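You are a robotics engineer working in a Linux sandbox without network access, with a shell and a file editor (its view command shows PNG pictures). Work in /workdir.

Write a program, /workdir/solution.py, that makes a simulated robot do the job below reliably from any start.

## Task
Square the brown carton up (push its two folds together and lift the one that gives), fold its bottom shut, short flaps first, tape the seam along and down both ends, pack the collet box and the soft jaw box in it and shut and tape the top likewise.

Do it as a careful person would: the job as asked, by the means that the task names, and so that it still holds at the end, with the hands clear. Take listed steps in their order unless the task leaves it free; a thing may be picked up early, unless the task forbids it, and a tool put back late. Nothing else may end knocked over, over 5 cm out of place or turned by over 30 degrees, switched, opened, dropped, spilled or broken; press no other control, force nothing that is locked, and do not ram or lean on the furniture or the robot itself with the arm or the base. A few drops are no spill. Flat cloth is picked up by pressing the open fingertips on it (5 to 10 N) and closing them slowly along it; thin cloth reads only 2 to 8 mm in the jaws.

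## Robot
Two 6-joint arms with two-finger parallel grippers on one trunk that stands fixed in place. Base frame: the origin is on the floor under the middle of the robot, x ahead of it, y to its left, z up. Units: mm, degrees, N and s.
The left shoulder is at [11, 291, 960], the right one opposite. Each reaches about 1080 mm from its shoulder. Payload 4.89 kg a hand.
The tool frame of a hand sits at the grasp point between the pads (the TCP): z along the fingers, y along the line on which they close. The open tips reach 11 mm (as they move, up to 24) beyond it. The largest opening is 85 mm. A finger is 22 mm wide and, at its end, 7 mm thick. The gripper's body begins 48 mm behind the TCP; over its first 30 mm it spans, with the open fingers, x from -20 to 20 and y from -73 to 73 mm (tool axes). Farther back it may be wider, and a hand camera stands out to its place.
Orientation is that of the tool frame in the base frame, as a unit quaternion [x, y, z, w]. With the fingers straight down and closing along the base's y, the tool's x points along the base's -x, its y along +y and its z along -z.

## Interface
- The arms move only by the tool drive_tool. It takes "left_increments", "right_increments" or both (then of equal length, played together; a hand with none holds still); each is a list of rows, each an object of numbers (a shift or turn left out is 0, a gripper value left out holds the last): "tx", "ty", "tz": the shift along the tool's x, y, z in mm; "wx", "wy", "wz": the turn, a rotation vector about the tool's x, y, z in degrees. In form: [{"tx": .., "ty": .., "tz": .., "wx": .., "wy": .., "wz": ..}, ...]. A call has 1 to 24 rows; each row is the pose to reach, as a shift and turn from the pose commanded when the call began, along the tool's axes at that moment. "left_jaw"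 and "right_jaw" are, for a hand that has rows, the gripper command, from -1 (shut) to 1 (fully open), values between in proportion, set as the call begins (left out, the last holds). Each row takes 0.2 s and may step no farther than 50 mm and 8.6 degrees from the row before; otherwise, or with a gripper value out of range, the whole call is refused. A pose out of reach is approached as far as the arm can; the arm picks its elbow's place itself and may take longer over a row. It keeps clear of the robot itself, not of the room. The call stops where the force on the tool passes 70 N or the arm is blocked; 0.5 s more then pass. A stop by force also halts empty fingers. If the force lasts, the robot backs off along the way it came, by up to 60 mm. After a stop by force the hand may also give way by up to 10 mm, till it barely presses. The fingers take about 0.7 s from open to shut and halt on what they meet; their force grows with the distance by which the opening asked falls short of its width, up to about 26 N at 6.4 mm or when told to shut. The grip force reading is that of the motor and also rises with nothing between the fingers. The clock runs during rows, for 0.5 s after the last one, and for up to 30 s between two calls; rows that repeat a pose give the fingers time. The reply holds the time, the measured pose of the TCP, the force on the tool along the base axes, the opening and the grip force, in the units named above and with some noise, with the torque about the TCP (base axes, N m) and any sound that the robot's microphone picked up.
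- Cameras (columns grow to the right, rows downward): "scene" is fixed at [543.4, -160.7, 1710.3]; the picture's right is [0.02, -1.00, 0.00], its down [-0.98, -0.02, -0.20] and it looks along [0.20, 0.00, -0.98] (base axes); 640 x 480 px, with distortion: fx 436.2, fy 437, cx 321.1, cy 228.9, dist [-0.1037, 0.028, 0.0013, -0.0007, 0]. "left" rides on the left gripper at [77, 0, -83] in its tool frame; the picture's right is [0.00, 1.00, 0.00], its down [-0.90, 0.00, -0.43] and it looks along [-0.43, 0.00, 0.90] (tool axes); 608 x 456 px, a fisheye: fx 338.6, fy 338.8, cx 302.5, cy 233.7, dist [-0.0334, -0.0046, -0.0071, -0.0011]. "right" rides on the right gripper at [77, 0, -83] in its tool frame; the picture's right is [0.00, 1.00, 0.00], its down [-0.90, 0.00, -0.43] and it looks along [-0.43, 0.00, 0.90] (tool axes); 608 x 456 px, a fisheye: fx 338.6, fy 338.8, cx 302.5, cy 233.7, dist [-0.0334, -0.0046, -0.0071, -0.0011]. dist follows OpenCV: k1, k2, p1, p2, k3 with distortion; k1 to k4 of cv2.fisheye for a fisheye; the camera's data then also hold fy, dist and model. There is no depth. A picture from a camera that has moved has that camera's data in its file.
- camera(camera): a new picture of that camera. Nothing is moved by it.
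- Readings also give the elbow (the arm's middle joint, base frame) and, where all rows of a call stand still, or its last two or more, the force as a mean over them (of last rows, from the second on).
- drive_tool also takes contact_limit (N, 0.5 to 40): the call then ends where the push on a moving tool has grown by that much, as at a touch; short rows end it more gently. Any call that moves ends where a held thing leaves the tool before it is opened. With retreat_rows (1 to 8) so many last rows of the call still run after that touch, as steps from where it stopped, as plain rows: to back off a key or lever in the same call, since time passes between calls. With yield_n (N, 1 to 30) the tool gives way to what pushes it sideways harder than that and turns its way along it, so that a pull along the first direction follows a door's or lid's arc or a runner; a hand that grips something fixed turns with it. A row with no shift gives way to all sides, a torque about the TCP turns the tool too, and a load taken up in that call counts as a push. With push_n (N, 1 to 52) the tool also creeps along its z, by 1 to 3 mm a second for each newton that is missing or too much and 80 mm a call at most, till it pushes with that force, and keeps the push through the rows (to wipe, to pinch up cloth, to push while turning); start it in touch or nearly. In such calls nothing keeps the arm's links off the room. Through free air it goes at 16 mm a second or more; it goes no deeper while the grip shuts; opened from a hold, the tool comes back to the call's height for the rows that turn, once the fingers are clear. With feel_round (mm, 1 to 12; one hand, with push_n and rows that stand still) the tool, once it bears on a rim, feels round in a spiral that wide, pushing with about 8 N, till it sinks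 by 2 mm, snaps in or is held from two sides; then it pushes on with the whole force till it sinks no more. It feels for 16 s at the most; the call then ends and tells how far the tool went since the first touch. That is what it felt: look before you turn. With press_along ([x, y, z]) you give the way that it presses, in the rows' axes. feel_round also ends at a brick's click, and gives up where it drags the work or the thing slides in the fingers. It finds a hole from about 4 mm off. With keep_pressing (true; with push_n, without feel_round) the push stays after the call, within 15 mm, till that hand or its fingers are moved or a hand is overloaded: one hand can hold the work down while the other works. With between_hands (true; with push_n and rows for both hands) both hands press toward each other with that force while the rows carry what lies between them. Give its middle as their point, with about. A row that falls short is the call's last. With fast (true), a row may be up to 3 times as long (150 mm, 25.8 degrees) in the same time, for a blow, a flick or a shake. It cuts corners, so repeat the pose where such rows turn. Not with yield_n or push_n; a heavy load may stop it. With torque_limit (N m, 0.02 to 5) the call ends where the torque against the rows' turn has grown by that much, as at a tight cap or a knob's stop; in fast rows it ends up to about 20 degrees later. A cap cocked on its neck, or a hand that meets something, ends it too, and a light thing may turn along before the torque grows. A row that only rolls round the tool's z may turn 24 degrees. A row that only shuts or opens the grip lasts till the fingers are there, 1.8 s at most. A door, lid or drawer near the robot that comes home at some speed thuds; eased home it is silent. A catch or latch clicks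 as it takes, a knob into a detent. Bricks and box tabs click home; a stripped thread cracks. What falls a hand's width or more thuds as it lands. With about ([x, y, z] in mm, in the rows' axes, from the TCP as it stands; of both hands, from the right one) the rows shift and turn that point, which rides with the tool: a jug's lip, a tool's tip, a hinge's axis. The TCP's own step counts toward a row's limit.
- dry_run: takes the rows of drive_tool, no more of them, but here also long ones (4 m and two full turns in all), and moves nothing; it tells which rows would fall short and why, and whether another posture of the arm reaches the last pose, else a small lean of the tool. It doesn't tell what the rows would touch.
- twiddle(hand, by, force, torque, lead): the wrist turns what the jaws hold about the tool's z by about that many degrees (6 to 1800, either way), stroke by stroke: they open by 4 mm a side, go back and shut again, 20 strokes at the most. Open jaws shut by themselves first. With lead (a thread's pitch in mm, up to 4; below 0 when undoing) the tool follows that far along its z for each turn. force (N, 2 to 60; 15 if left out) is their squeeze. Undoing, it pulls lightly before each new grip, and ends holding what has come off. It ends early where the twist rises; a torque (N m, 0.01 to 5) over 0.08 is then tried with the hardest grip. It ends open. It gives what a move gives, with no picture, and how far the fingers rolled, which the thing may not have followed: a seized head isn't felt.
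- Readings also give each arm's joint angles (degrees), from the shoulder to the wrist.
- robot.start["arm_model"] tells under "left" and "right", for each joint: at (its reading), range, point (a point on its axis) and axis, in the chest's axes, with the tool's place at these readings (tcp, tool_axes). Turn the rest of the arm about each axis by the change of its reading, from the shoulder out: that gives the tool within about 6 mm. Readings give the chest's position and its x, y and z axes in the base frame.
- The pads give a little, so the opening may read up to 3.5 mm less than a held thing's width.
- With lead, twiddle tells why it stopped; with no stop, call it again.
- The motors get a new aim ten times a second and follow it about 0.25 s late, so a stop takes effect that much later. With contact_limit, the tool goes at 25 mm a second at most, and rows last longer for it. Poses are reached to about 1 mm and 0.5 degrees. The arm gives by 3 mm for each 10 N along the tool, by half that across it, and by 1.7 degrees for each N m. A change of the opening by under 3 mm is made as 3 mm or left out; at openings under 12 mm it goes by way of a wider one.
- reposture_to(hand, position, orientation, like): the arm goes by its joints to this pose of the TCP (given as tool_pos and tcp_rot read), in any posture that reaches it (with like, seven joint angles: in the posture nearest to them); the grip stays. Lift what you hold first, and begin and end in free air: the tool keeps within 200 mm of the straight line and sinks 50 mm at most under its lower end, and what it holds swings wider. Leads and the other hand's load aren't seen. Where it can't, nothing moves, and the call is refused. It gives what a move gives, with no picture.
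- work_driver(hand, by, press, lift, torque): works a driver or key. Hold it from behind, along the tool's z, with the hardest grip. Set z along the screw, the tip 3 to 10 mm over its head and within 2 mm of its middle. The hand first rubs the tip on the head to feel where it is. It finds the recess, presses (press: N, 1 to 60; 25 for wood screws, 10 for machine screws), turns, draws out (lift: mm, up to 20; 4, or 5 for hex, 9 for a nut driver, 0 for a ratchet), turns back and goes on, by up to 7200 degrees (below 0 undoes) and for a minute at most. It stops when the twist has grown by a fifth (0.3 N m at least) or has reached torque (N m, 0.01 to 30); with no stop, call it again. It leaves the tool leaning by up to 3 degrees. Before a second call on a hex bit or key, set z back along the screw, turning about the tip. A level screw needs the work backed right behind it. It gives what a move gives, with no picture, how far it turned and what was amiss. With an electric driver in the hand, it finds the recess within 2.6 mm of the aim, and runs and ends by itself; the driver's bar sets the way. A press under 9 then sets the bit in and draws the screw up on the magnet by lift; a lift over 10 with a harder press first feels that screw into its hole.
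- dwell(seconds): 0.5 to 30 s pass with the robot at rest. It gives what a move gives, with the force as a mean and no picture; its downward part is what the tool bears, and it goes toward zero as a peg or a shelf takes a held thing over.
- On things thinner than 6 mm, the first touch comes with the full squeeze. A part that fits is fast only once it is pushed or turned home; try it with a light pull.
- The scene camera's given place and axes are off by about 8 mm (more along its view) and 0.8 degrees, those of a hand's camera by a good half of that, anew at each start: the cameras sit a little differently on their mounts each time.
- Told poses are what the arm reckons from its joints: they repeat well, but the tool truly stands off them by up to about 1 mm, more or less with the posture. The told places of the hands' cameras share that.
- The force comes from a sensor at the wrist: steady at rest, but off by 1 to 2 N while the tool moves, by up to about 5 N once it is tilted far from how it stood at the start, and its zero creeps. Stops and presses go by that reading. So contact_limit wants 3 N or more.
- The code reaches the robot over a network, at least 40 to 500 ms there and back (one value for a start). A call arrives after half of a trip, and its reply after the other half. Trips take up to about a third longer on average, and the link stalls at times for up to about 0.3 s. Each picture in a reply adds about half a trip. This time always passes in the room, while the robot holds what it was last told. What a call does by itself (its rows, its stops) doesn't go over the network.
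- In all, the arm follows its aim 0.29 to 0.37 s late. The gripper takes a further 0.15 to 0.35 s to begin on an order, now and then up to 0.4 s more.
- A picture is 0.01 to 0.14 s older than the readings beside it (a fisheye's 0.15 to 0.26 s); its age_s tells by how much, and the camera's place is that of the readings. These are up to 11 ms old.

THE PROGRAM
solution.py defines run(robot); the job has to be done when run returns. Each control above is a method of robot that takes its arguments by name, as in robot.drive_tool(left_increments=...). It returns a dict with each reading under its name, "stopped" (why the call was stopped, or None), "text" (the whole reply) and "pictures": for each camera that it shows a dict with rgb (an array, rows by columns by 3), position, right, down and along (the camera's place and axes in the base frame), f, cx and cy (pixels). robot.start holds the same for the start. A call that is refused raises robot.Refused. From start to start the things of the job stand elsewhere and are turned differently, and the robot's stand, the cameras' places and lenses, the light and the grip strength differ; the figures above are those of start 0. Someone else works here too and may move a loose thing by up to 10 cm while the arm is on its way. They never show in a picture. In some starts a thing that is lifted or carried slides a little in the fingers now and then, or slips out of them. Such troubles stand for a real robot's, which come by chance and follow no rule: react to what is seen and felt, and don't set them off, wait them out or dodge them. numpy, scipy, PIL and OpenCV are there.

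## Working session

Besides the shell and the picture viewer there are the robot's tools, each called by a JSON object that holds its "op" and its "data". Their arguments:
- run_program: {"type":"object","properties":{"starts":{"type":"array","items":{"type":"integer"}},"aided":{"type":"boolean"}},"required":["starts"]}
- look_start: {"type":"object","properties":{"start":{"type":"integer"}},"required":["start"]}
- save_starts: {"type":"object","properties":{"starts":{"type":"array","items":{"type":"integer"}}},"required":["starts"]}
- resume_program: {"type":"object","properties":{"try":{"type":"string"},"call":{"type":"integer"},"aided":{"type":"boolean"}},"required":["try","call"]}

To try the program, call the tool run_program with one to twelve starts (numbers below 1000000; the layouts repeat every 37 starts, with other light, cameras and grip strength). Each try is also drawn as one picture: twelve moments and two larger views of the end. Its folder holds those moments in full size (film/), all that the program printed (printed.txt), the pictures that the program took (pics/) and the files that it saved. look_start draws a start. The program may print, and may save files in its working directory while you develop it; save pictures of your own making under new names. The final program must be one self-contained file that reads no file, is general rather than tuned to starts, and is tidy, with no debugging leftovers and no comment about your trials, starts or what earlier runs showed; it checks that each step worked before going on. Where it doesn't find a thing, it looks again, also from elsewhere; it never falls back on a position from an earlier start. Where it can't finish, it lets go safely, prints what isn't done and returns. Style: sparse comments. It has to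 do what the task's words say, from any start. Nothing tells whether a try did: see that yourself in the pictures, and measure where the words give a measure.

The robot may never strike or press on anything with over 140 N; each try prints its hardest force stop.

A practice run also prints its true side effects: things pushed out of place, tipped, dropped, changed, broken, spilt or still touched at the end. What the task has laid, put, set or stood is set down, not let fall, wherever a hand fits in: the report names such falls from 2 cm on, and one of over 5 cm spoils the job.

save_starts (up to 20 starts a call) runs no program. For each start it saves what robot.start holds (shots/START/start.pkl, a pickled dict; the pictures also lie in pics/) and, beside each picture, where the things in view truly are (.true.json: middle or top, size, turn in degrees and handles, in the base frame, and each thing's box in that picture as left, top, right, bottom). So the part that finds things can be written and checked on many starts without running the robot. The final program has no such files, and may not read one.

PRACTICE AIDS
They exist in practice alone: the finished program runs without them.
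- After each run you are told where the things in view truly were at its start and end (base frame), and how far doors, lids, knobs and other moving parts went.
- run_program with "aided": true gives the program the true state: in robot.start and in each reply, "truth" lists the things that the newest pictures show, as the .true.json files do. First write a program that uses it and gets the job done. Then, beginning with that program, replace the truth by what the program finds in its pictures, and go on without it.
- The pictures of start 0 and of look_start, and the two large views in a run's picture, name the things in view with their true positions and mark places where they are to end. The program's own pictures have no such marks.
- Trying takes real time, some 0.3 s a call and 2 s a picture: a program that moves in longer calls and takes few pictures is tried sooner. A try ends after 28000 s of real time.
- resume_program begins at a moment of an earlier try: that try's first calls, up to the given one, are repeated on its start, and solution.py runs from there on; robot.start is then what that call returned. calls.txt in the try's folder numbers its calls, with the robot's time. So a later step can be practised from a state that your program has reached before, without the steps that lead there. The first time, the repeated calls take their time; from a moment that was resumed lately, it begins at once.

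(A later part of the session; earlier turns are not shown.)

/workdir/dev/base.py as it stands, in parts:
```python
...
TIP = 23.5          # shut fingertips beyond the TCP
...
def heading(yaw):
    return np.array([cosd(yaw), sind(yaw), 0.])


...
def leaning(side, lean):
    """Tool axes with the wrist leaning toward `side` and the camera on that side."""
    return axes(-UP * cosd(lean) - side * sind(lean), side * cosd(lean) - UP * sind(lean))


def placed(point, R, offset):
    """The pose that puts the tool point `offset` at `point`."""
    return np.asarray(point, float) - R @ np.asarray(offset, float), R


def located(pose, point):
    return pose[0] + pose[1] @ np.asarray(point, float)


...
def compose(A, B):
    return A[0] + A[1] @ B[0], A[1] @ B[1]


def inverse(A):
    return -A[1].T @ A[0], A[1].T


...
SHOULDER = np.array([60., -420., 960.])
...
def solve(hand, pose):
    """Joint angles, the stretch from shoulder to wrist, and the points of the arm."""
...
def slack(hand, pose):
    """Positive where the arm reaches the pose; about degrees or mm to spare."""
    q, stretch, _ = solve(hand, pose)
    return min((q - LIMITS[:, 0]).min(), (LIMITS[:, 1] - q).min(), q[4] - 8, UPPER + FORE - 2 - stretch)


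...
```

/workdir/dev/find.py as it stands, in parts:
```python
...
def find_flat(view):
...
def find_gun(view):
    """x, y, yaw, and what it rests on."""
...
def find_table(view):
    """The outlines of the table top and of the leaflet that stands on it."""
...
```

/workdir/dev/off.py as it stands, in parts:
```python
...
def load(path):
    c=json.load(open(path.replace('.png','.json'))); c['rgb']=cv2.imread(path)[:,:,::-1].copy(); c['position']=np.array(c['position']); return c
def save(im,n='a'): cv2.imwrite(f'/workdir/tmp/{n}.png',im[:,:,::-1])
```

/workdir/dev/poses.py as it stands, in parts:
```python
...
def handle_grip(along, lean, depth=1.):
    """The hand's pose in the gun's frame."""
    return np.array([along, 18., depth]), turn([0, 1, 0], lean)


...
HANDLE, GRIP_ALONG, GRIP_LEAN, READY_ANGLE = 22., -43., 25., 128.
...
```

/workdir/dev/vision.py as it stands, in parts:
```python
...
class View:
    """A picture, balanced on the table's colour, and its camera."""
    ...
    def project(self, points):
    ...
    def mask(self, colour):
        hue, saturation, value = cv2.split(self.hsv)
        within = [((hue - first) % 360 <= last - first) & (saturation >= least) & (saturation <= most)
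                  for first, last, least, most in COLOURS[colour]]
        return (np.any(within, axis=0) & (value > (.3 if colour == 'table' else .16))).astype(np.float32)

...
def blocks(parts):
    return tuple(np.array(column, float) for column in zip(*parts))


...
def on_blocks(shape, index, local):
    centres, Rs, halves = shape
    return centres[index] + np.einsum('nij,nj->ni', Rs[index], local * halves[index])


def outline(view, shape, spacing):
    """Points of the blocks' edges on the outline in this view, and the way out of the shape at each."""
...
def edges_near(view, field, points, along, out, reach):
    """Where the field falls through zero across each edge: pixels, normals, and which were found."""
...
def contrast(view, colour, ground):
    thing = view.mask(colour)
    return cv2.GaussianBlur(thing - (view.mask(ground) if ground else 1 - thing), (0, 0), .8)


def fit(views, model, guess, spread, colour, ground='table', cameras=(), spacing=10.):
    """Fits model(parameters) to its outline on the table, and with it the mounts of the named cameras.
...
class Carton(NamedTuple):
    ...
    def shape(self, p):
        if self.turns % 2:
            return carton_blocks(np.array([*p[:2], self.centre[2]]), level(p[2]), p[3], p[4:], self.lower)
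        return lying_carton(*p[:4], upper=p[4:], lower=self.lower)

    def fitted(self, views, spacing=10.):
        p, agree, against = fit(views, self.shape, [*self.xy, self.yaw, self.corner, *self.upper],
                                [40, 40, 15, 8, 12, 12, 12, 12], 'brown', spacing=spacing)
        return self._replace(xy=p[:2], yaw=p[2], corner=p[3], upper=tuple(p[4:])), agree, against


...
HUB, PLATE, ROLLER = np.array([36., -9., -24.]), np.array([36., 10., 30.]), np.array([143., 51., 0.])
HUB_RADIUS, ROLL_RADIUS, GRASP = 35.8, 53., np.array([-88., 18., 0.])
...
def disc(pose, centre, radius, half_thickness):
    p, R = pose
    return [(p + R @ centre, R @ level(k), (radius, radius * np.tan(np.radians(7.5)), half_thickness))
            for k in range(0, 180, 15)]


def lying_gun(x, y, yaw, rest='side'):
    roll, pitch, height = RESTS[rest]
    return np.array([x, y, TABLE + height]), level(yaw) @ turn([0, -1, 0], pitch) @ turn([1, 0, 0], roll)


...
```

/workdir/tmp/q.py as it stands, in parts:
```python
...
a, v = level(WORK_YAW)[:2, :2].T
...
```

View /workdir/runs/066_start330/film.png

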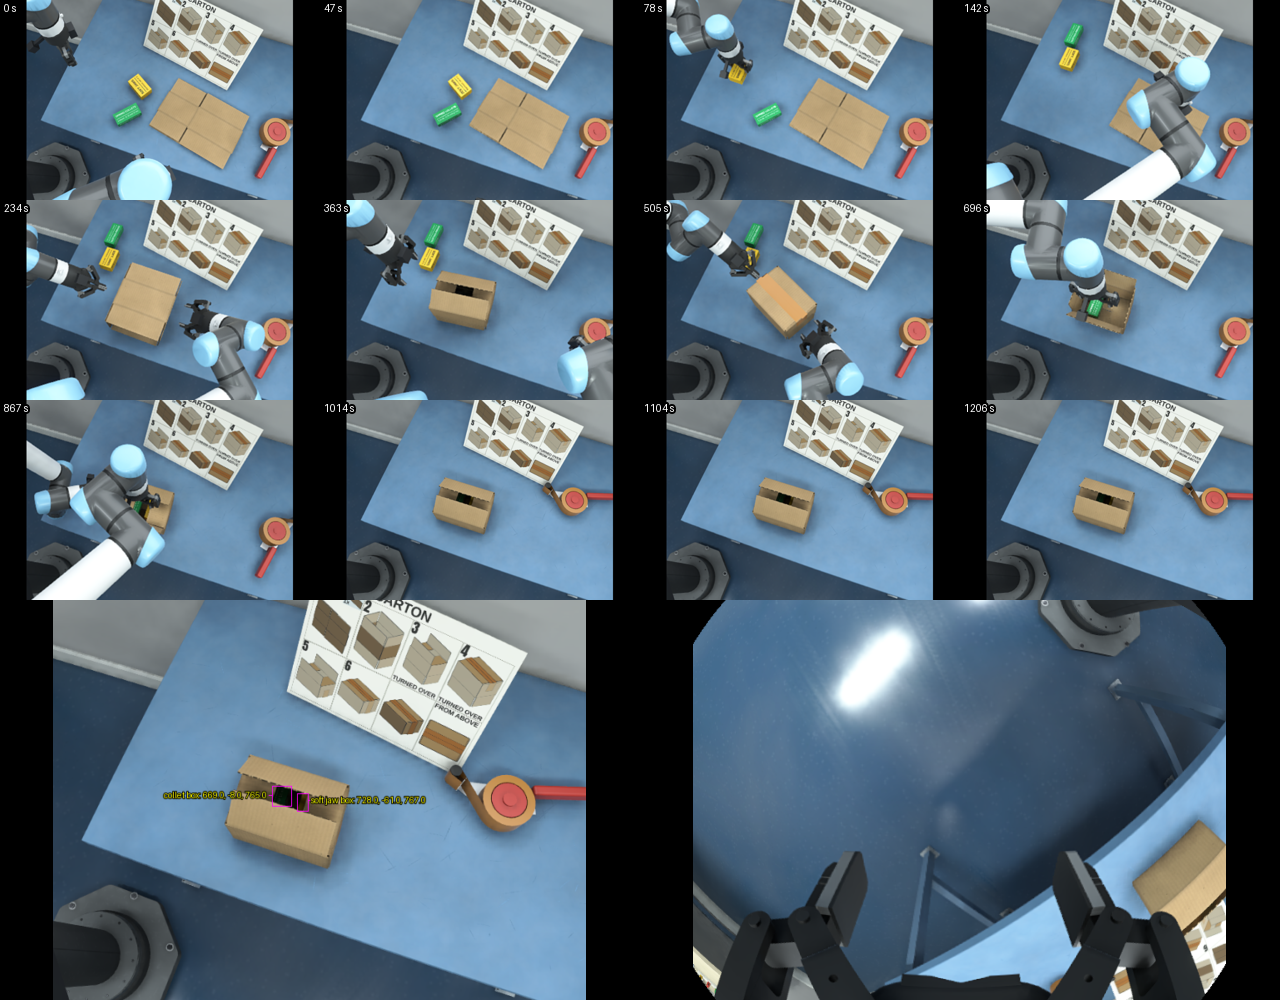

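View /workdir/runs/066_start333/film.png

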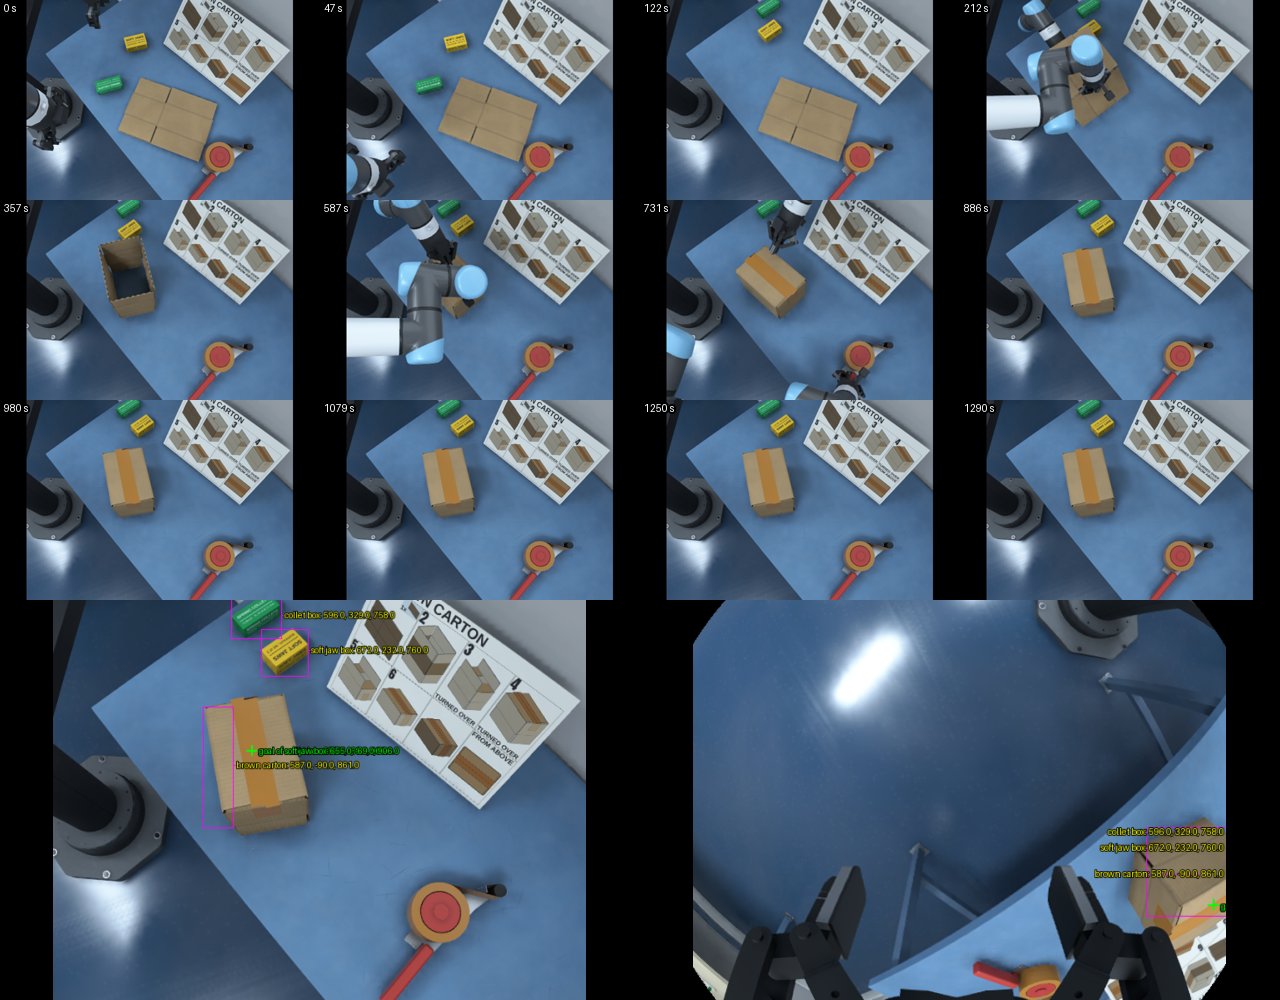

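```bash
cd /workdir; python3 - <<'E'
import cv2,numpy as np
d='runs/066_start333/pics/'
n=['146_left','147_right','221_left','222_right','327_left','328_right']
ims=[cv2.resize(cv2.imread(d+k+'.png'),(456,342),interpolation=cv2.INTER_AREA) for k in n]
cv2.imwrite('tmp/a.png',np.vstack([np.hstack(ims[0::2]),np.hstack(ims[1::2])]))
E
cat runs/066_start333/pics/327_left.json; cat dev/off.py
```

```text
{"position": [575.2, 181.0, 1022.0], "right": [0.9512, 0.3086, 0.0071], "down": [0.2409, -0.7566, 0.6078], "along": [0.193, -0.5764, -0.794], "f": 338.6, "cx": 302.5, "cy": 233.7, "fy": 338.8, "dist": [-0.0334, -0.0046, -0.0071, -0.0011], "model": "fisheye", "age_s": 0.224}import pickle,glob,os,sys,json
for f in ('base.py','vision.py','find.py','poses.py','job.py','dbg.py','body.py'): exec(open('/workdir/dev/'+f).read())
def LOG(*a): pass
def SAY(*a): pass
def load(path):
    c=json.load(open(path.replace('.png','.json'))); c['rgb']=cv2.imread(path)[:,:,::-1].copy(); c['position']=np.array(c['position']); return c
def save(im,n='a'): cv2.imwrite(f'/workdir/tmp/{n}.png',im[:,:,::-1])
```

View /workdir/tmp/a.png

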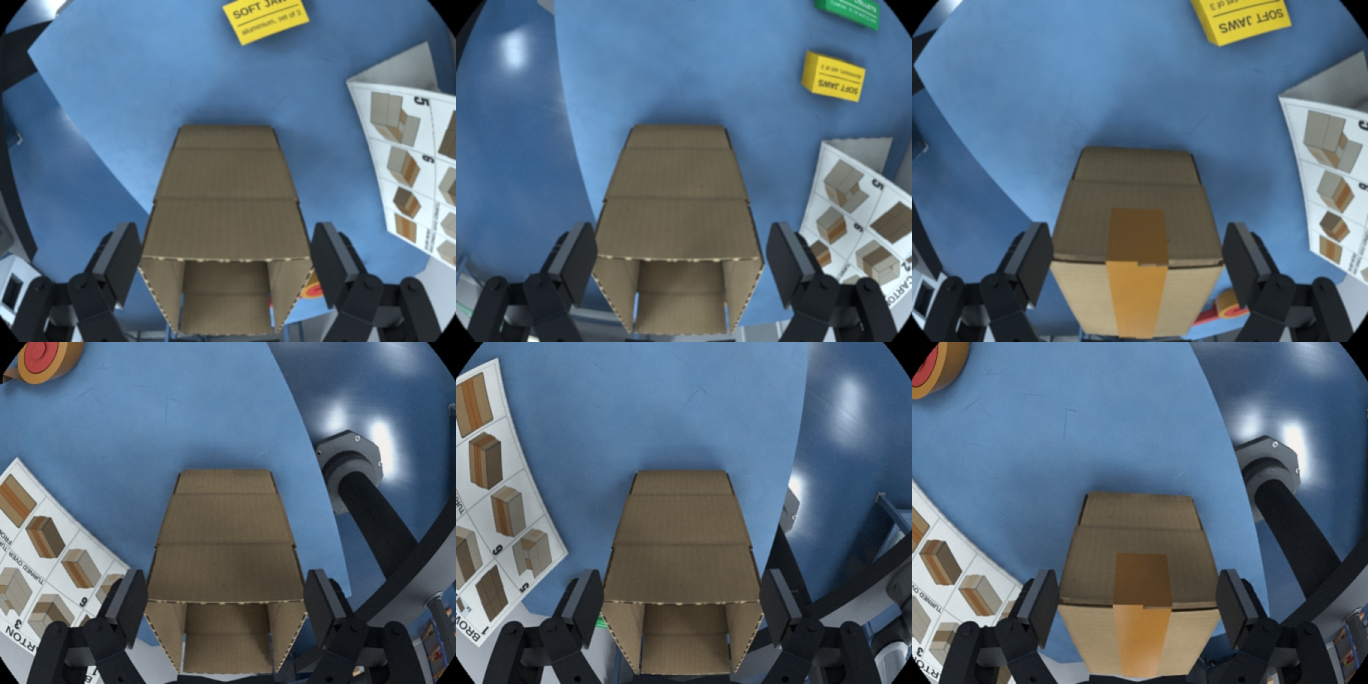

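```bash
cd /workdir; cat > tmp/c1.py <<'E'
exec(open('/workdir/dev/off.py').read())
d='runs/066_start333/pics/'
mounts={c:np.zeros(6) for c in ('scene','left','right')}
out=[]
for k in ['146_left','147_right','221_left','222_right','327_left','328_right']:
    v=View(k.split('_')[1],load(d+k+'.png'),mounts)
    m=np.dstack([v.mask('brown'),np.zeros(v.rgb.shape[:2]),v.mask('table')])
    out.append(cv2.resize(np.uint8(255*np.clip(.5*m+.5*v.rgb,0,1)),(456,342),interpolation=cv2.INTER_AREA))
    print(k,'gain',(np.median(v.rgb.reshape(-1,3),0)/np.median(v.data['rgb'].reshape(-1,3)/255,0)*100).round(), 'carton hsv',[ (np.median(v.hsv[y:y+20,250:270].reshape(-1,3),0)*[1,100,100]).round() for y in (210,250,300)])
save(np.vstack([np.hstack(out[0::2]),np.hstack(out[1::2])]))
E
python3 tmp/c1.py
```

```text
146_left gain [124. 115. 108.] carton hsv [array([37., 34., 48.]), array([37., 34., 48.]), array([37., 36., 49.])]
147_right gain [115. 112. 108.] carton hsv [array([36., 33., 45.]), array([36., 33., 42.]), array([35., 35., 43.])]
221_left gain [141. 130. 119.] carton hsv [array([38., 35., 57.]), array([38., 35., 55.]), array([37., 37., 58.])]
222_right gain [115. 114. 111.] carton hsv [array([37., 32., 45.]), array([37., 32., 43.]), array([37., 32., 38.])]
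327_left gain [125. 117. 110.] carton hsv [array([38., 32., 41.]), array([38., 32., 42.]), array([36., 36., 43.])]
328_right gain [113. 109. 106.] carton hsv [array([35., 33., 43.]), array([35., 32., 41.]), array([36., 33., 42.])]
```

View /workdir/tmp/a.png

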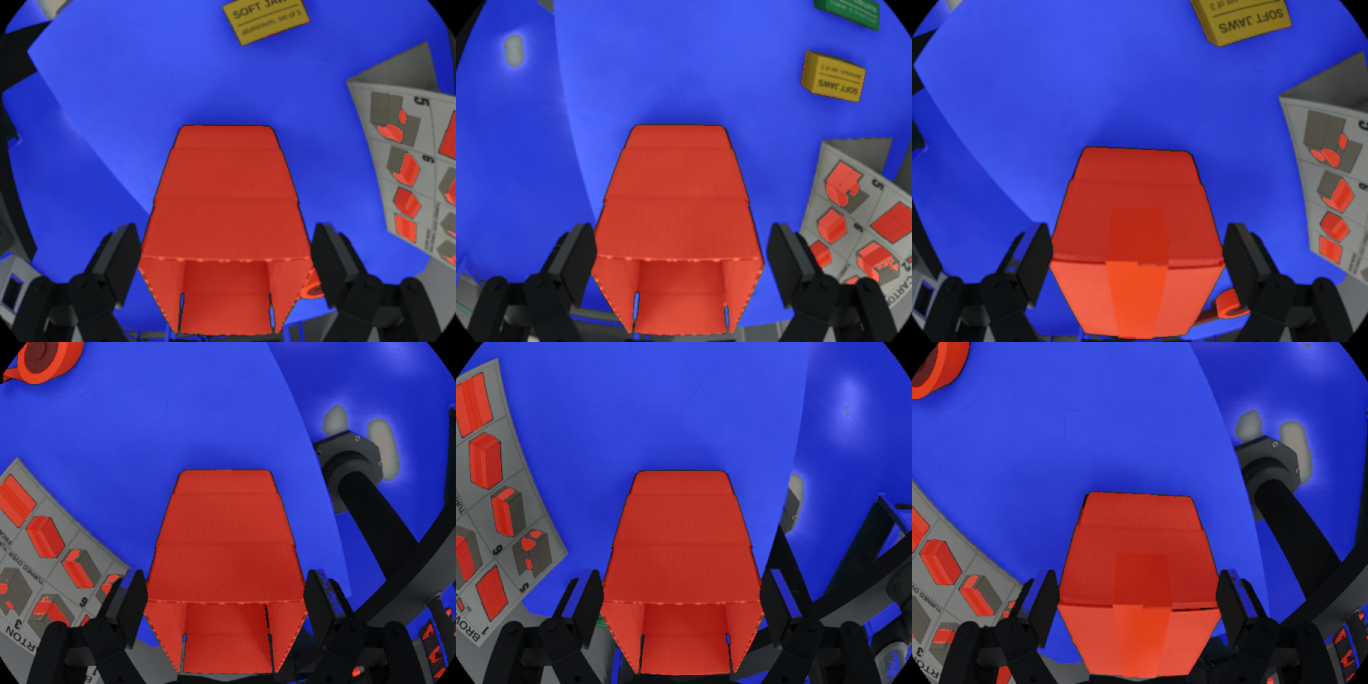

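```bash
cd /workdir; cat > tmp/c2.py <<'E'
exec(open('/workdir/dev/off.py').read())
d='runs/066_start333/pics/'
mounts={c:np.zeros(6) for c in ('scene','left','right')}
V=lambda k: View(k.split('_')[1],load(d+k+'.png'),mounts)
g=find_flat(V('002_scene')); print(g)
views=[V(k) for k in '006_left 010_left 014_left 019_right 023_right 027_right 031_scene'.split()]
print(fit(views, flat_carton, [*g.xy, g.yaw], [50, 50, 20], 'brown', cameras=tuple(mounts)))
print(mounts)
def show(vs,c,name):
    out=[]
    for v in vs:
        im=np.uint8(255*np.clip(v.rgb,0,1)).copy()
        sh=c.shape([*c.xy,c.yaw,c.corner,*c.upper])
        i,l,a,o=outline(v,sh,10.)
        pts=on_blocks(sh,i,l)
        q,n,ok,wr=edges_near(v,contrast(v,'brown','table'),pts,a,o,3)
        for p,k,w in zip(v.project(pts),ok,wr): cv2.circle(im,(int(p[0]),int(p[1])),2,(0,255,0) if k else (255,0,0) if w else (255,255,0),-1)
        out.append(im)
    return np.hstack(out)
rows=[]
for ks,c in ((('146_left','147_right'),Carton(np.array([655.,-69]),-72,1,88)),(('327_left','328_right'),Carton(np.array([655.,-69]),-72,1,88,(90,90,90,90)))):
    vs=[V(k) for k in ks]
    f=c.fitted(vs); print(f)
    for v in vs: print('  ',c.fitted([v]))
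    rows.append(show(vs,f[0],'a'))
save(np.vstack(rows))
E
python3 tmp/c2.py
```

```text
Carton(xy=array([ 813.2, -171.8]), yaw=np.float64(-17.07968289718997), turns=0, corner=2.0, upper=(0, 0, 0, 0), lower=(0, 0, 0, 0))
(array([ 812.8, -171.7,  -15.4]), 736, np.float64(0.025165562913873955))
{'scene': array([ 2.4, -1.8, -1.2, -0.1, -0.3, -1.5]), 'left': array([-0.6,  0.2,  3.8,  0.6,  0.6, -1.5]), 'right': array([-1.3, -3.7, -5.9,  0.5,  0.6, -1.3])}
(Carton(xy=array([660. , -75.2]), yaw=np.float64(-70.43016484936257), turns=1, corner=np.float64(95.93433758527789), upper=(np.float64(2.8585690473071677), np.float64(-2.8541231014331863), np.float64(1.0025521931815022), np.float64(0.0)), lower=(0, 0, 0, 0)), 93, np.float64(0.33093525179618033))
   (Carton(xy=array([663.3, -76.4]), yaw=np.float64(-70.20235463301105), turns=1, corner=np.float64(91.617239688756), upper=(np.float64(0.958144197847421), np.float64(-3.6775940685533444), np.float64(-0.9289933639845669), np.float64(0.0)), lower=(0, 0, 0, 0)), 85, np.float64(0.06593406593334138))
   (Carton(xy=array([657.8, -68.6]), yaw=np.float64(-70.34071108854813), turns=1, corner=np.float64(90.99317924964853), upper=(np.float64(-2.2952163228731033), np.float64(0.0), np.float64(1.5002298352021914), np.float64(0.0)), lower=(0, 0, 0, 0)), 50, np.float64(0.05660377358383767))
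(Carton(xy=array([657.6, -72.6]), yaw=np.float64(-74.06063683225274), turns=1, corner=np.float64(83.94662053798443), upper=(np.float64(84.873884118835), np.float64(90.0), np.float64(87.13829362426198), np.float64(90.0)), lower=(0, 0, 0, 0)), 65, np.float64(0.47999999999616))
   (Carton(xy=array([661.7, -75.8]), yaw=np.float64(-71.57892852250107), turns=1, corner=np.float64(87.06412584662561), upper=(np.float64(88.32891562567977), np.float64(90.0), np.float64(87.79051732997944), np.float64(90.0)), lower=(0, 0, 0, 0)), 79, np.float64(0.024691358024386524))
   (Carton(xy=array([652.7, -69.5]), yaw=np.float64(-71.46490719563451), turns=1, corner=np.float64(86.00605276666536), upper=(np.float64(90.0), np.float64(90.0), np.float64(90.0), np.float64(90.0)), lower=(0, 0, 0, 0)), 48, np.float64(0.0399999999992))
```

View /workdir/tmp/a.png

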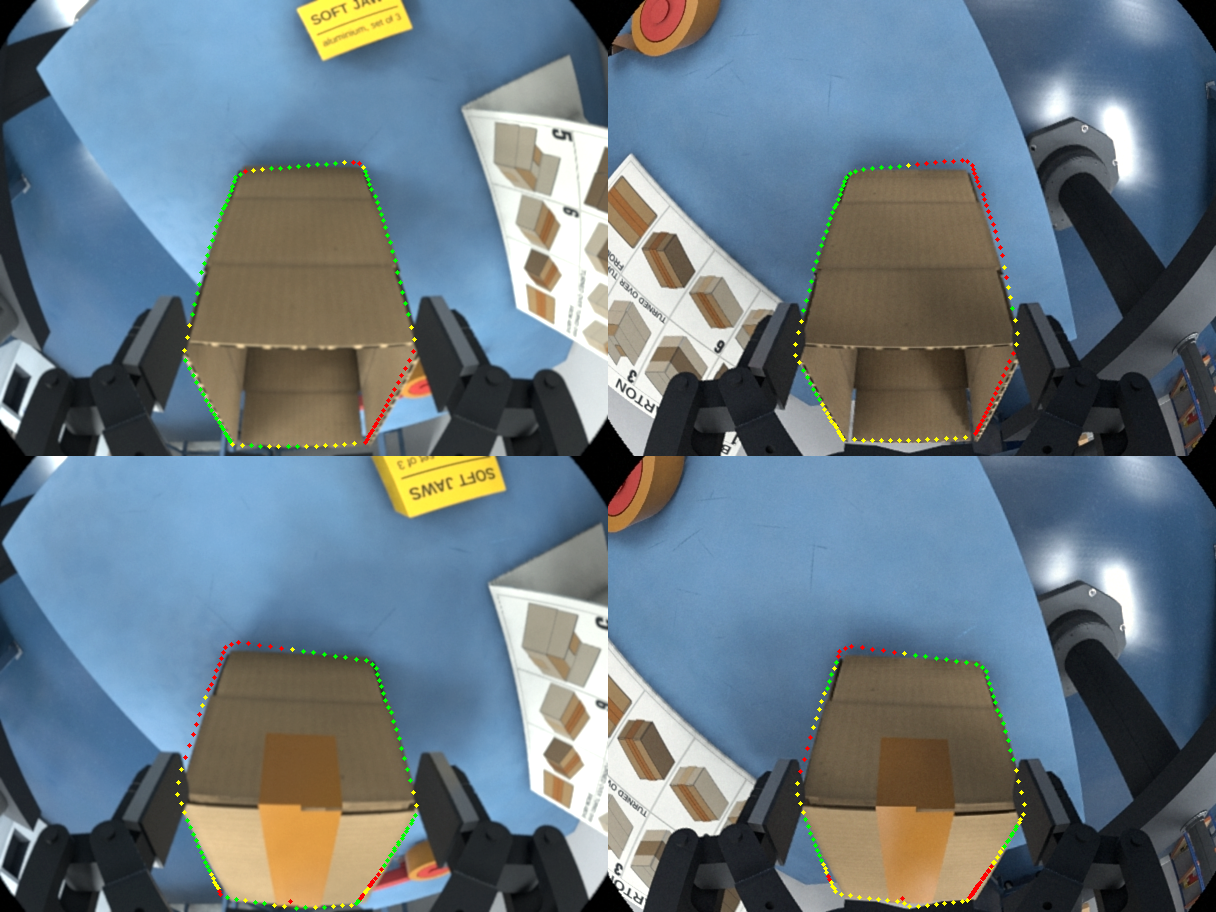

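```bash
cd /workdir; cat > tmp/c3.py <<'E'
exec(open('/workdir/dev/off.py').read())
from multiprocessing import Pool
def pics(d):
    P=sorted((int(os.path.basename(f).split('_')[0]),os.path.basename(f).split('_')[1][:-4],f) for f in glob.glob(d+'/pics/*.png'))
    return [p for p in P if p[0]>0]
def one(d):
    P=pics(d); mounts={c:np.zeros(6) for c in ('scene','left','right')}
    V=lambda p: View(p[1],load(p[2]),mounts)
    g=find_flat(V(P[0]))
    if g is None or [p[1] for p in P[:8]]!=['scene']+['left']*3+['right']*3+['scene']: return d[-12:]+' odd'
    views=[V(p) for p in P[1:8]]
    pose,ag,ct=fit(views, flat_carton, [*g.xy, g.yaw], [50, 50, 20], 'brown', cameras=tuple(mounts))
    pairs=[(P[i],P[i+1]) for i in range(8,len(P)-1) if P[i][1]=='left' and P[i+1][1]=='right' and P[i+1][0]==P[i][0]+1]
    res=''
    for pr in pairs[1:5]:
        vs=[V(p) for p in pr]
        mid=(vs[0].data['position']+vs[1].data['position'])/2; dd=vs[1].data['position']-vs[0].data['position']
        if mid[2]<1060: continue
        c=Carton(mid[:2],np.degrees(np.arctan2(dd[1],dd[0])),1,88)
        f=c.fitted(vs); a,b=[c.fitted([v])[0] for v in vs]
        res=f"ends agree {f[1]} against {f[2]:.2f} L-R {a.xy-b.xy} {a.yaw-b.yaw:.1f}"; break
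    return f"{d[-8:]} scene-only yaw {g.yaw:.1f} joint {pose[2]:.1f} {ag} {ct:.2f} rolls {np.array([mounts[c][5] for c in mounts])} {res}"
if __name__=='__main__':
    D=sorted(glob.glob('runs/055_*')+glob.glob('runs/065_*')+glob.glob('runs/066_*'))
    with Pool(4) as p:
        for r in p.map(one,D): print(r)
E
nproc; time python3 tmp/c3.py
```

```text
2
start300 scene-only yaw -45.5 joint -44.9 871 0.00 rolls [-0.6 -0.5 -0.2] ends agree 112 against 0.10 L-R [ 5.1 -7.5] -0.0
start301 scene-only yaw -32.0 joint -30.5 861 0.00 rolls [-1.4 -1.1 -0.3] ends agree 96 against 0.11 L-R [ 3.3 -4.4] -0.2
start302 scene-only yaw -50.2 joint -49.1 843 0.00 rolls [-0.9 -0.6 -0.9] ends agree 109 against 0.08 L-R [ 2.2 -6.1] 0.5
start303 scene-only yaw -43.5 joint -43.6 829 0.00 rolls [0.1 0.9 0.6] ends agree 124 against 0.05 L-R [ 2.6 -5.3] -0.4
start304 scene-only yaw -38.1 joint -38.6 800 0.00 rolls [ 0.5 -0.1  0.3] ends agree 115 against 0.02 L-R [ 1.1 -4.8] 0.8
start305 scene-only yaw -43.8 joint -43.6 822 0.00 rolls [-0.3  0.4 -0.3] ends agree 102 against 0.03 L-R [ 0.2 -6.3] 0.2
start306 scene-only yaw -66.0 joint -65.8 857 0.00 rolls [-0.2  1.   0.9] ends agree 106 against 0.02 L-R [ 1.6 -5.1] -0.3
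start307 scene-only yaw -45.0 joint -44.8 795 0.00 rolls [ 0.1 -0.5 -0.5] ends agree 120 against 0.19 L-R [ 3.3 -7.7] -0.2
start308 scene-only yaw -45.0 joint -44.9 832 0.00 rolls [-0.   0.1 -0.1] ends agree 124 against 0.00 L-R [ 0.7 -4.6] -0.1
start309 scene-only yaw 38.4 joint 38.8 866 0.00 rolls [-0.5  0.1 -0.3] ends agree 109 against 0.04 L-R [-0.3 -5.2] 0.4
start310 scene-only yaw -52.9 joint -53.0 829 0.00 rolls [ 0.3 -0.5 -0.5] ends agree 100 against 0.03 L-R [ 0.7 -8. ] -0.1
start311 scene-only yaw -62.5 joint -61.8 788 0.01 rolls [-0.3  0.2 -0.1] ends agree 108 against 0.15 L-R [-0.4 -8. ] 0.1
start312 scene-only yaw -49.9 joint -49.8 848 0.00 rolls [-0.1 -0.1  0.1] ends agree 103 against 0.04 L-R [ 4.  -6.9] -1.3
start313 scene-only yaw -45.0 joint -45.2 793 0.00 rolls [ 0.1 -0.1 -0. ] ends agree 127 against 0.02 L-R [ 0.4 -5. ] 0.2
start314 scene-only yaw -67.1 joint -66.9 825 0.00 rolls [-0.3 -1.1  0.1] ends agree 113 against 0.00 L-R [ 0.8 -5.9] -0.7
start315 scene-only yaw -67.1 joint -66.9 812 0.02 rolls [-0.1  0.4  0.5] ends agree 119 against 0.02 L-R [ 2.7 -5.3] 0.0
start316 scene-only yaw -44.1 joint -45.4 838 0.00 rolls [1.3 0.1 0.9] ends agree 108 against 0.04 L-R [ 0.5 -5.4] -0.8
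start317 scene-only yaw -17.3 joint -17.7 791 0.00 rolls [ 0.5  0.  -0.3] ends agree 111 against 0.00 L-R [ 0.8 -5.5] 0.1
start318 scene-only yaw -66.5 joint -66.8 762 0.00 rolls [0.2 0.4 0.2] ends agree 145 against 0.01 L-R [-0.4 -4.2] 0.3
start319 scene-only yaw -50.1 joint -49.2 863 0.00 rolls [-0.8  0.2  0.1] ends agree 103 against 0.01 L-R [-0.6 -6.3] 1.2
start320 scene-only yaw -45.5 joint -45.0 713 0.00 rolls [-0.2 -0.1 -0.4] ends agree 125 against 0.00 L-R [-1.9 -4.7] -0.9
start321 scene-only yaw -45.1 joint -44.4 860 0.00 rolls [-0.5 -1.3 -0. ] ends agree 69 against 0.05 L-R [ 2.8 -6.5] -0.7
start322 scene-only yaw -45.5 joint -44.7 827 0.00 rolls [-0.8 -0.7 -0.2] ends agree 100 against 0.03 L-R [ 1.1 -6.1] -0.3
start323 scene-only yaw -47.7 joint -47.8 715 0.00 rolls [0.3 0.7 0.4] ends agree 106 against 0.00 L-R [ 1.5 -5.7] 0.1
start324 scene-only yaw -39.4 joint -39.5 804 0.00 rolls [ 0.1 -0.5 -0.1] ends agree 81 against 0.09 L-R [ 2.3 -6.1] 0.2
start325 scene-only yaw -26.3 joint -26.2 851 0.00 rolls [-0.1 -0.4  0.3] ends agree 143 against 0.00 L-R [ 0.7 -4.3] -0.2
start326 scene-only yaw -33.3 joint -32.7 869 0.00 rolls [-0.6  0.2  0.6] ends agree 122 against 0.01 L-R [ 0.1 -4.3] -0.5
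start327 scene-only yaw -26.0 joint -26.5 680 0.00 rolls [ 0.9 -0.1  0.5] ends agree 131 against 0.06 L-R [-0.  -4.5] -0.4
start328 scene-only yaw -33.5 joint -32.6 728 0.01 rolls [-0.6 -0.1 -0.1] ends agree 101 against 0.00 L-R [ 0.  -6.5] -0.1
start329 scene-only yaw -72.8 joint -73.0 826 0.00 rolls [ 0.1  0.6 -0. ] ends agree 88 against 0.01 L-R [ 3.2 -5.3] 0.5
start330 scene-only yaw -56.8 joint -56.7 769 0.01 rolls [-0.1 -0.9 -0.6] ends agree 98 against 0.19 L-R [ 3.4 -8. ] 0.4
start331 scene-only yaw -44.6 joint -44.1 859 0.00 rolls [-0.4 -0.8 -0.7] ends agree 85 against 0.09 L-R [ 3.5 -7.2] -0.6
start332 scene-only yaw -23.8 joint -23.4 798 0.00 rolls [-0.2 -0.6 -0.9] ends agree 77 against 0.10 L-R [ 5.8 -7.5] 0.0
start333 scene-only yaw -17.1 joint -15.4 736 0.03 rolls [-1.5 -1.5 -1.3] ends agree 89 against 0.33 L-R [ 5.6 -7.8] 0.1
start334 scene-only yaw -28.2 joint -28.0 802 0.00 rolls [-0.  -0.2  0.3] ends agree 87 against 0.00 L-R [ 3.4 -6.6] 0.2
start335 scene-only yaw -37.7 joint -37.3 863 0.00 rolls [-0.4 -0.   0.2] ends agree 113 against 0.00 L-R [ 2.1 -4.9] -0.2
real	0m54.857s
user	1m45.297s
sys	0m2.082s
```

```bash
cd /workdir; cat > tmp/c4.py <<'E'
exec(open('/workdir/dev/off.py').read())
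d='runs/066_start330/pics/'
mounts={c:np.zeros(6) for c in ('scene','left','right')}
V=lambda k: View(k.split('_')[1],load(d+k+'.png'),mounts)
g=find_flat(V('002_scene'))
ks=sorted(os.path.basename(f)[:-4] for f in glob.glob(d+'*.png'))[4:11]
fit([V(k) for k in ks], flat_carton, [*g.xy, g.yaw], [50, 50, 20], 'brown', cameras=tuple(mounts))
print('home',find_gun(V(ks[-1]))); T=find_table(V(ks[-1])); print(T[0], T[1][:,0].min(0),T[1][:,0].max(0))
ims=[]
for k in '435_right 447_right 455_right 462_right 475_right 467_scene'.split():
    v=V(k); print(k,find_gun(v),v.data['position']); ims.append(cv2.resize(v.data['rgb'],(456,342),interpolation=cv2.INTER_AREA))
save(np.vstack([np.hstack(ims[:3]),np.hstack(ims[3:])]))
E
python3 tmp/c4.py; awk '{print $1,$2,$4}' runs/066_start330/calls.txt | sed -n '385,425p' | tr '\n' ';'
```

```text
home (array([1088. , -380.3,   28.9]), 'side')
[[ 279.3   98.7]
 [1030.5 -626.7]
 [1511.2 -129. ]
 [ 760.   596.5]] [ 812. -108.] [1256.  408.]
435_right (array([1086.8, -378.9,   29.6]), 'side') [ 852.4 -427.1 1084.3]
447_right (array([1076.3, -382.7,   25.1]), 'side') [ 841.3 -428.5 1083.7]
455_right None [ 855.5 -355.   990.2]
462_right (array([1136.4, -217.3,  152.2]), 'side') [ 842.5 -428.9 1084.3]
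475_right (array([1138. , -216.6,  152.3]), 'side') [ 827.3 -296.1 1084.3]
467_scene (array([1138.9, -214.7,  152.6]), 'side') [ 625.2 -318.5 1735.4]
385 919.6 drive_tool;386 922.1 drive_tool;387 924.9 drive_tool;388 927.6 drive_tool;389 928.7 drive_tool;390 930.7 drive_tool;391 932.0 drive_tool;392 937.5 drive_tool;393 940.3 drive_tool;394 941.3 dwell;395 941.4 camera;396 948.7 drive_tool;397 951.2 drive_tool;398 953.9 drive_tool;399 956.7 drive_tool;400 962.2 drive_tool;401 964.1 drive_tool;402 965.2 dwell;403 965.3 camera;404 968.8 drive_tool;405 971.0 drive_tool;406 972.3 drive_tool;407 977.0 drive_tool;408 978.1 dwell;409 978.2 camera;410 981.1 drive_tool;411 982.4 drive_tool;412 983.8 drive_tool;413 987.9 drive_tool;414 987.9 camera;415 993.5 drive_tool;416 995.5 drive_tool;417 996.6 dwell;418 996.7 camera;419 996.8 camera;420 1002.5 drive_tool;421 1003.5 dwell;422 1003.5 camera;423 1006.3 drive_tool;424 1007.6 drive_tool;425 1008.9 drive_tool;
```

View /workdir/tmp/a.png

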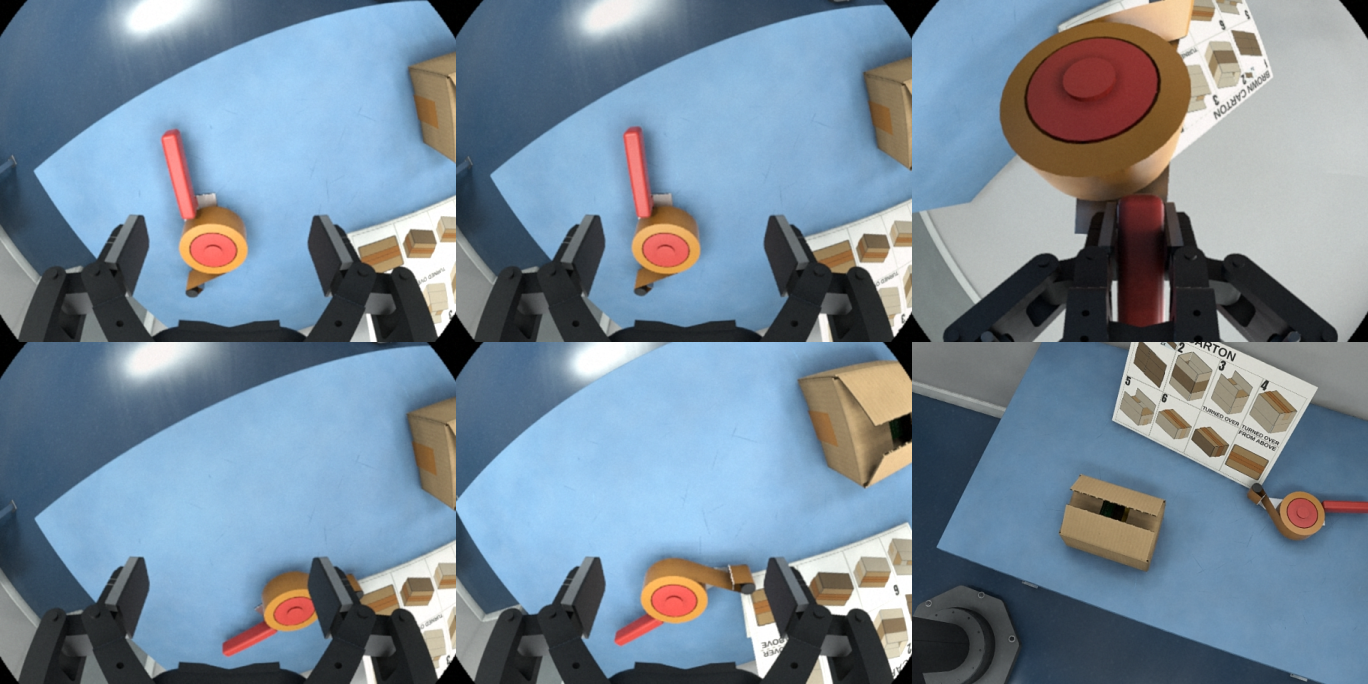

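```bash
cd /workdir; cat > tmp/c5.py <<'E'
exec(open('/workdir/dev/off.py').read())
gun=np.array([1138,-216.6,152.3])
hub=located(lying_gun(*gun),HUB); print(hub,np.linalg.norm(hub[:2]-SHOULDER[:2]))
for name,p in (('roller',ROLLER),('grasp',GRASP)): q=located(lying_gun(*gun),p); print(name,q,np.linalg.norm(q[:2]-SHOULDER[:2]))
for opening in (76,0):
  tip = np.interp(opening, (0, 60, 85), (TIP, 18.5, 11))
  for lean in (20,35,50,60,-35,-50,-60,-70):
    r=[(slack('right',placed(hub, leaning(heading(side), lean), [11 * np.sign(lean), 0, tip])),side) for side in range(0,360,5)]
    b=max(r); pose=placed(hub, leaning(heading(b[1]), lean), [11 * np.sign(lean), 0, tip])
    print(opening,lean,np.round(b,1),solve('right',pose)[:2])
# the grip in picture 455
d='runs/066_start330/pics/'
mounts={c:np.zeros(6) for c in ('scene','left','right')}
V=lambda k: View(k.split('_')[1],load(d+k+'.png'),mounts)
g=find_flat(V('002_scene'))
ks=sorted(os.path.basename(f)[:-4] for f in glob.glob(d+'*.png'))[4:11]
fit([V(k) for k in ks], flat_carton, [*g.xy, g.yaw], [50, 50, 20], 'brown', cameras=tuple(mounts))
view=V('455_right'); c=view.data
Rc=np.column_stack([c['right'],c['down'],c['along']]); Rt=np.column_stack([[0,1,0],[-.9,0,-.43],[-.43,0,.9]]); Rt/=np.linalg.norm(Rt,axis=0)
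R=Rc@Rt.T; hand=(c['position']-R@[77,0,-83],R)
hubm=lambda p: blocks(disc(compose(hand, inverse(handle_grip(*p[:3]))), HUB + [0, p[3], 0], HUB_RADIUS, .1))
for droop in (-20,-10,2,12,25):
    print(droop,fit([view], hubm, [GRIP_ALONG, GRIP_LEAN + droop, 1, 2], [10, 10, .7, 4], 'red', None, spacing=8.))
E
python3 tmp/c5.py
```

```text
[1101.9 -207.8  793. ] 1063.3240187905192
roller [1035.1 -105.   769. ] 1024.721355250351
grasp [1224.3 -241.6  769. ] 1177.8750853690601
76 20 [-69.1 195. ] (array([  3.4,  87.2,   0. , 106.8,  86.1, -10.9]), np.float64(884.0932278192125))
76 35 [-18.7 195. ] (array([  2.7,  90.5,   0. , 124.9,  83. , -10.2]), np.float64(833.7162090054323))
76 50 [ 12.6 195. ] (array([  1.9,  84.6,  21.7, 155.6,  80. ,  -8.5]), np.float64(802.4152097773266))
76 60 [ 20.4 195. ] (array([  1.5,  85.5,  26.9, 171.7,  78.4,  -6.8]), np.float64(794.6335131775755))
76 -35 [-18.7  15. ] (array([  2.7,  90.5,   0. , 124.9,  83. , 169.8]), np.float64(833.7162090054323))
76 -50 [ 9.6 25. ] (array([ -0.1,  85.5,  19.3, 152. ,  71. , 163.2]), np.float64(805.4452387849565))
76 -60 [12.4 30. ] (array([ -2. ,  87.6,  21.7, 165.1,  62.7, 162.6]), np.float64(802.386445196094))
76 -70 [ 6.9 30. ] (array([ -2.8,  93.4,  16.9, 176.9,  59.4, 167.6]), np.float64(808.1159807098779))
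0 20 [-66.2 195. ] (array([  3.4,  86.6,   0. , 106.2,  86.1, -10.9]), np.float64(881.2225055137598))
0 35 [-13. 195.] (array([  2.6,  90. ,   0. , 124.3,  82.9, -10.2]), np.float64(828.0059501763842))
0 50 [ 20.7 195. ] (array([  1.8,  81.6,  27.1, 157.9,  80. ,  -8.6]), np.float64(794.3195085529354))
0 60 [ 29.2 195. ] (array([  1.4,  82.8,  32. , 174. ,  78.2,  -6.9]), np.float64(785.425945001121))
0 -35 [-13.  15.] (array([  2.6,  90. ,   0. , 124.3,  82.9, 169.8]), np.float64(828.0059501763842))
0 -50 [13.8 30. ] (array([ -1.3,  83.4,  22.6, 151.5,  66.5, 158.6]), np.float64(801.2032686186824))
0 -60 [15.7 35. ] (array([ -3.4,  86.1,  23.9, 163.6,  57.5, 158.4]), np.float64(799.32206571948))
0 -70 [ 9.3 35. ] (array([ -4.3,  92. ,  19.1, 175.9,  53.5, 164.4]), np.float64(805.7128160738263))
-20 (array([-40.4,  49.7,   0.6,  -0.2]), 14, np.float64(0.49999999998214284))
-10 (array([-40.3,  48.2,   0.6,   0.5]), 24, np.float64(0.07692307692011835))
2 (array([-40.5,  48.3,   0.6,   0.2]), 22, np.float64(0.0833333333298611))
12 (array([-40.5,  48.3,   0.7,   0.2]), 21, np.float64(0.08695652173534972))
25 (array([-40.5,  48.4,   0.7,   0.2]), 20, np.float64(0.09090909090495868))
```

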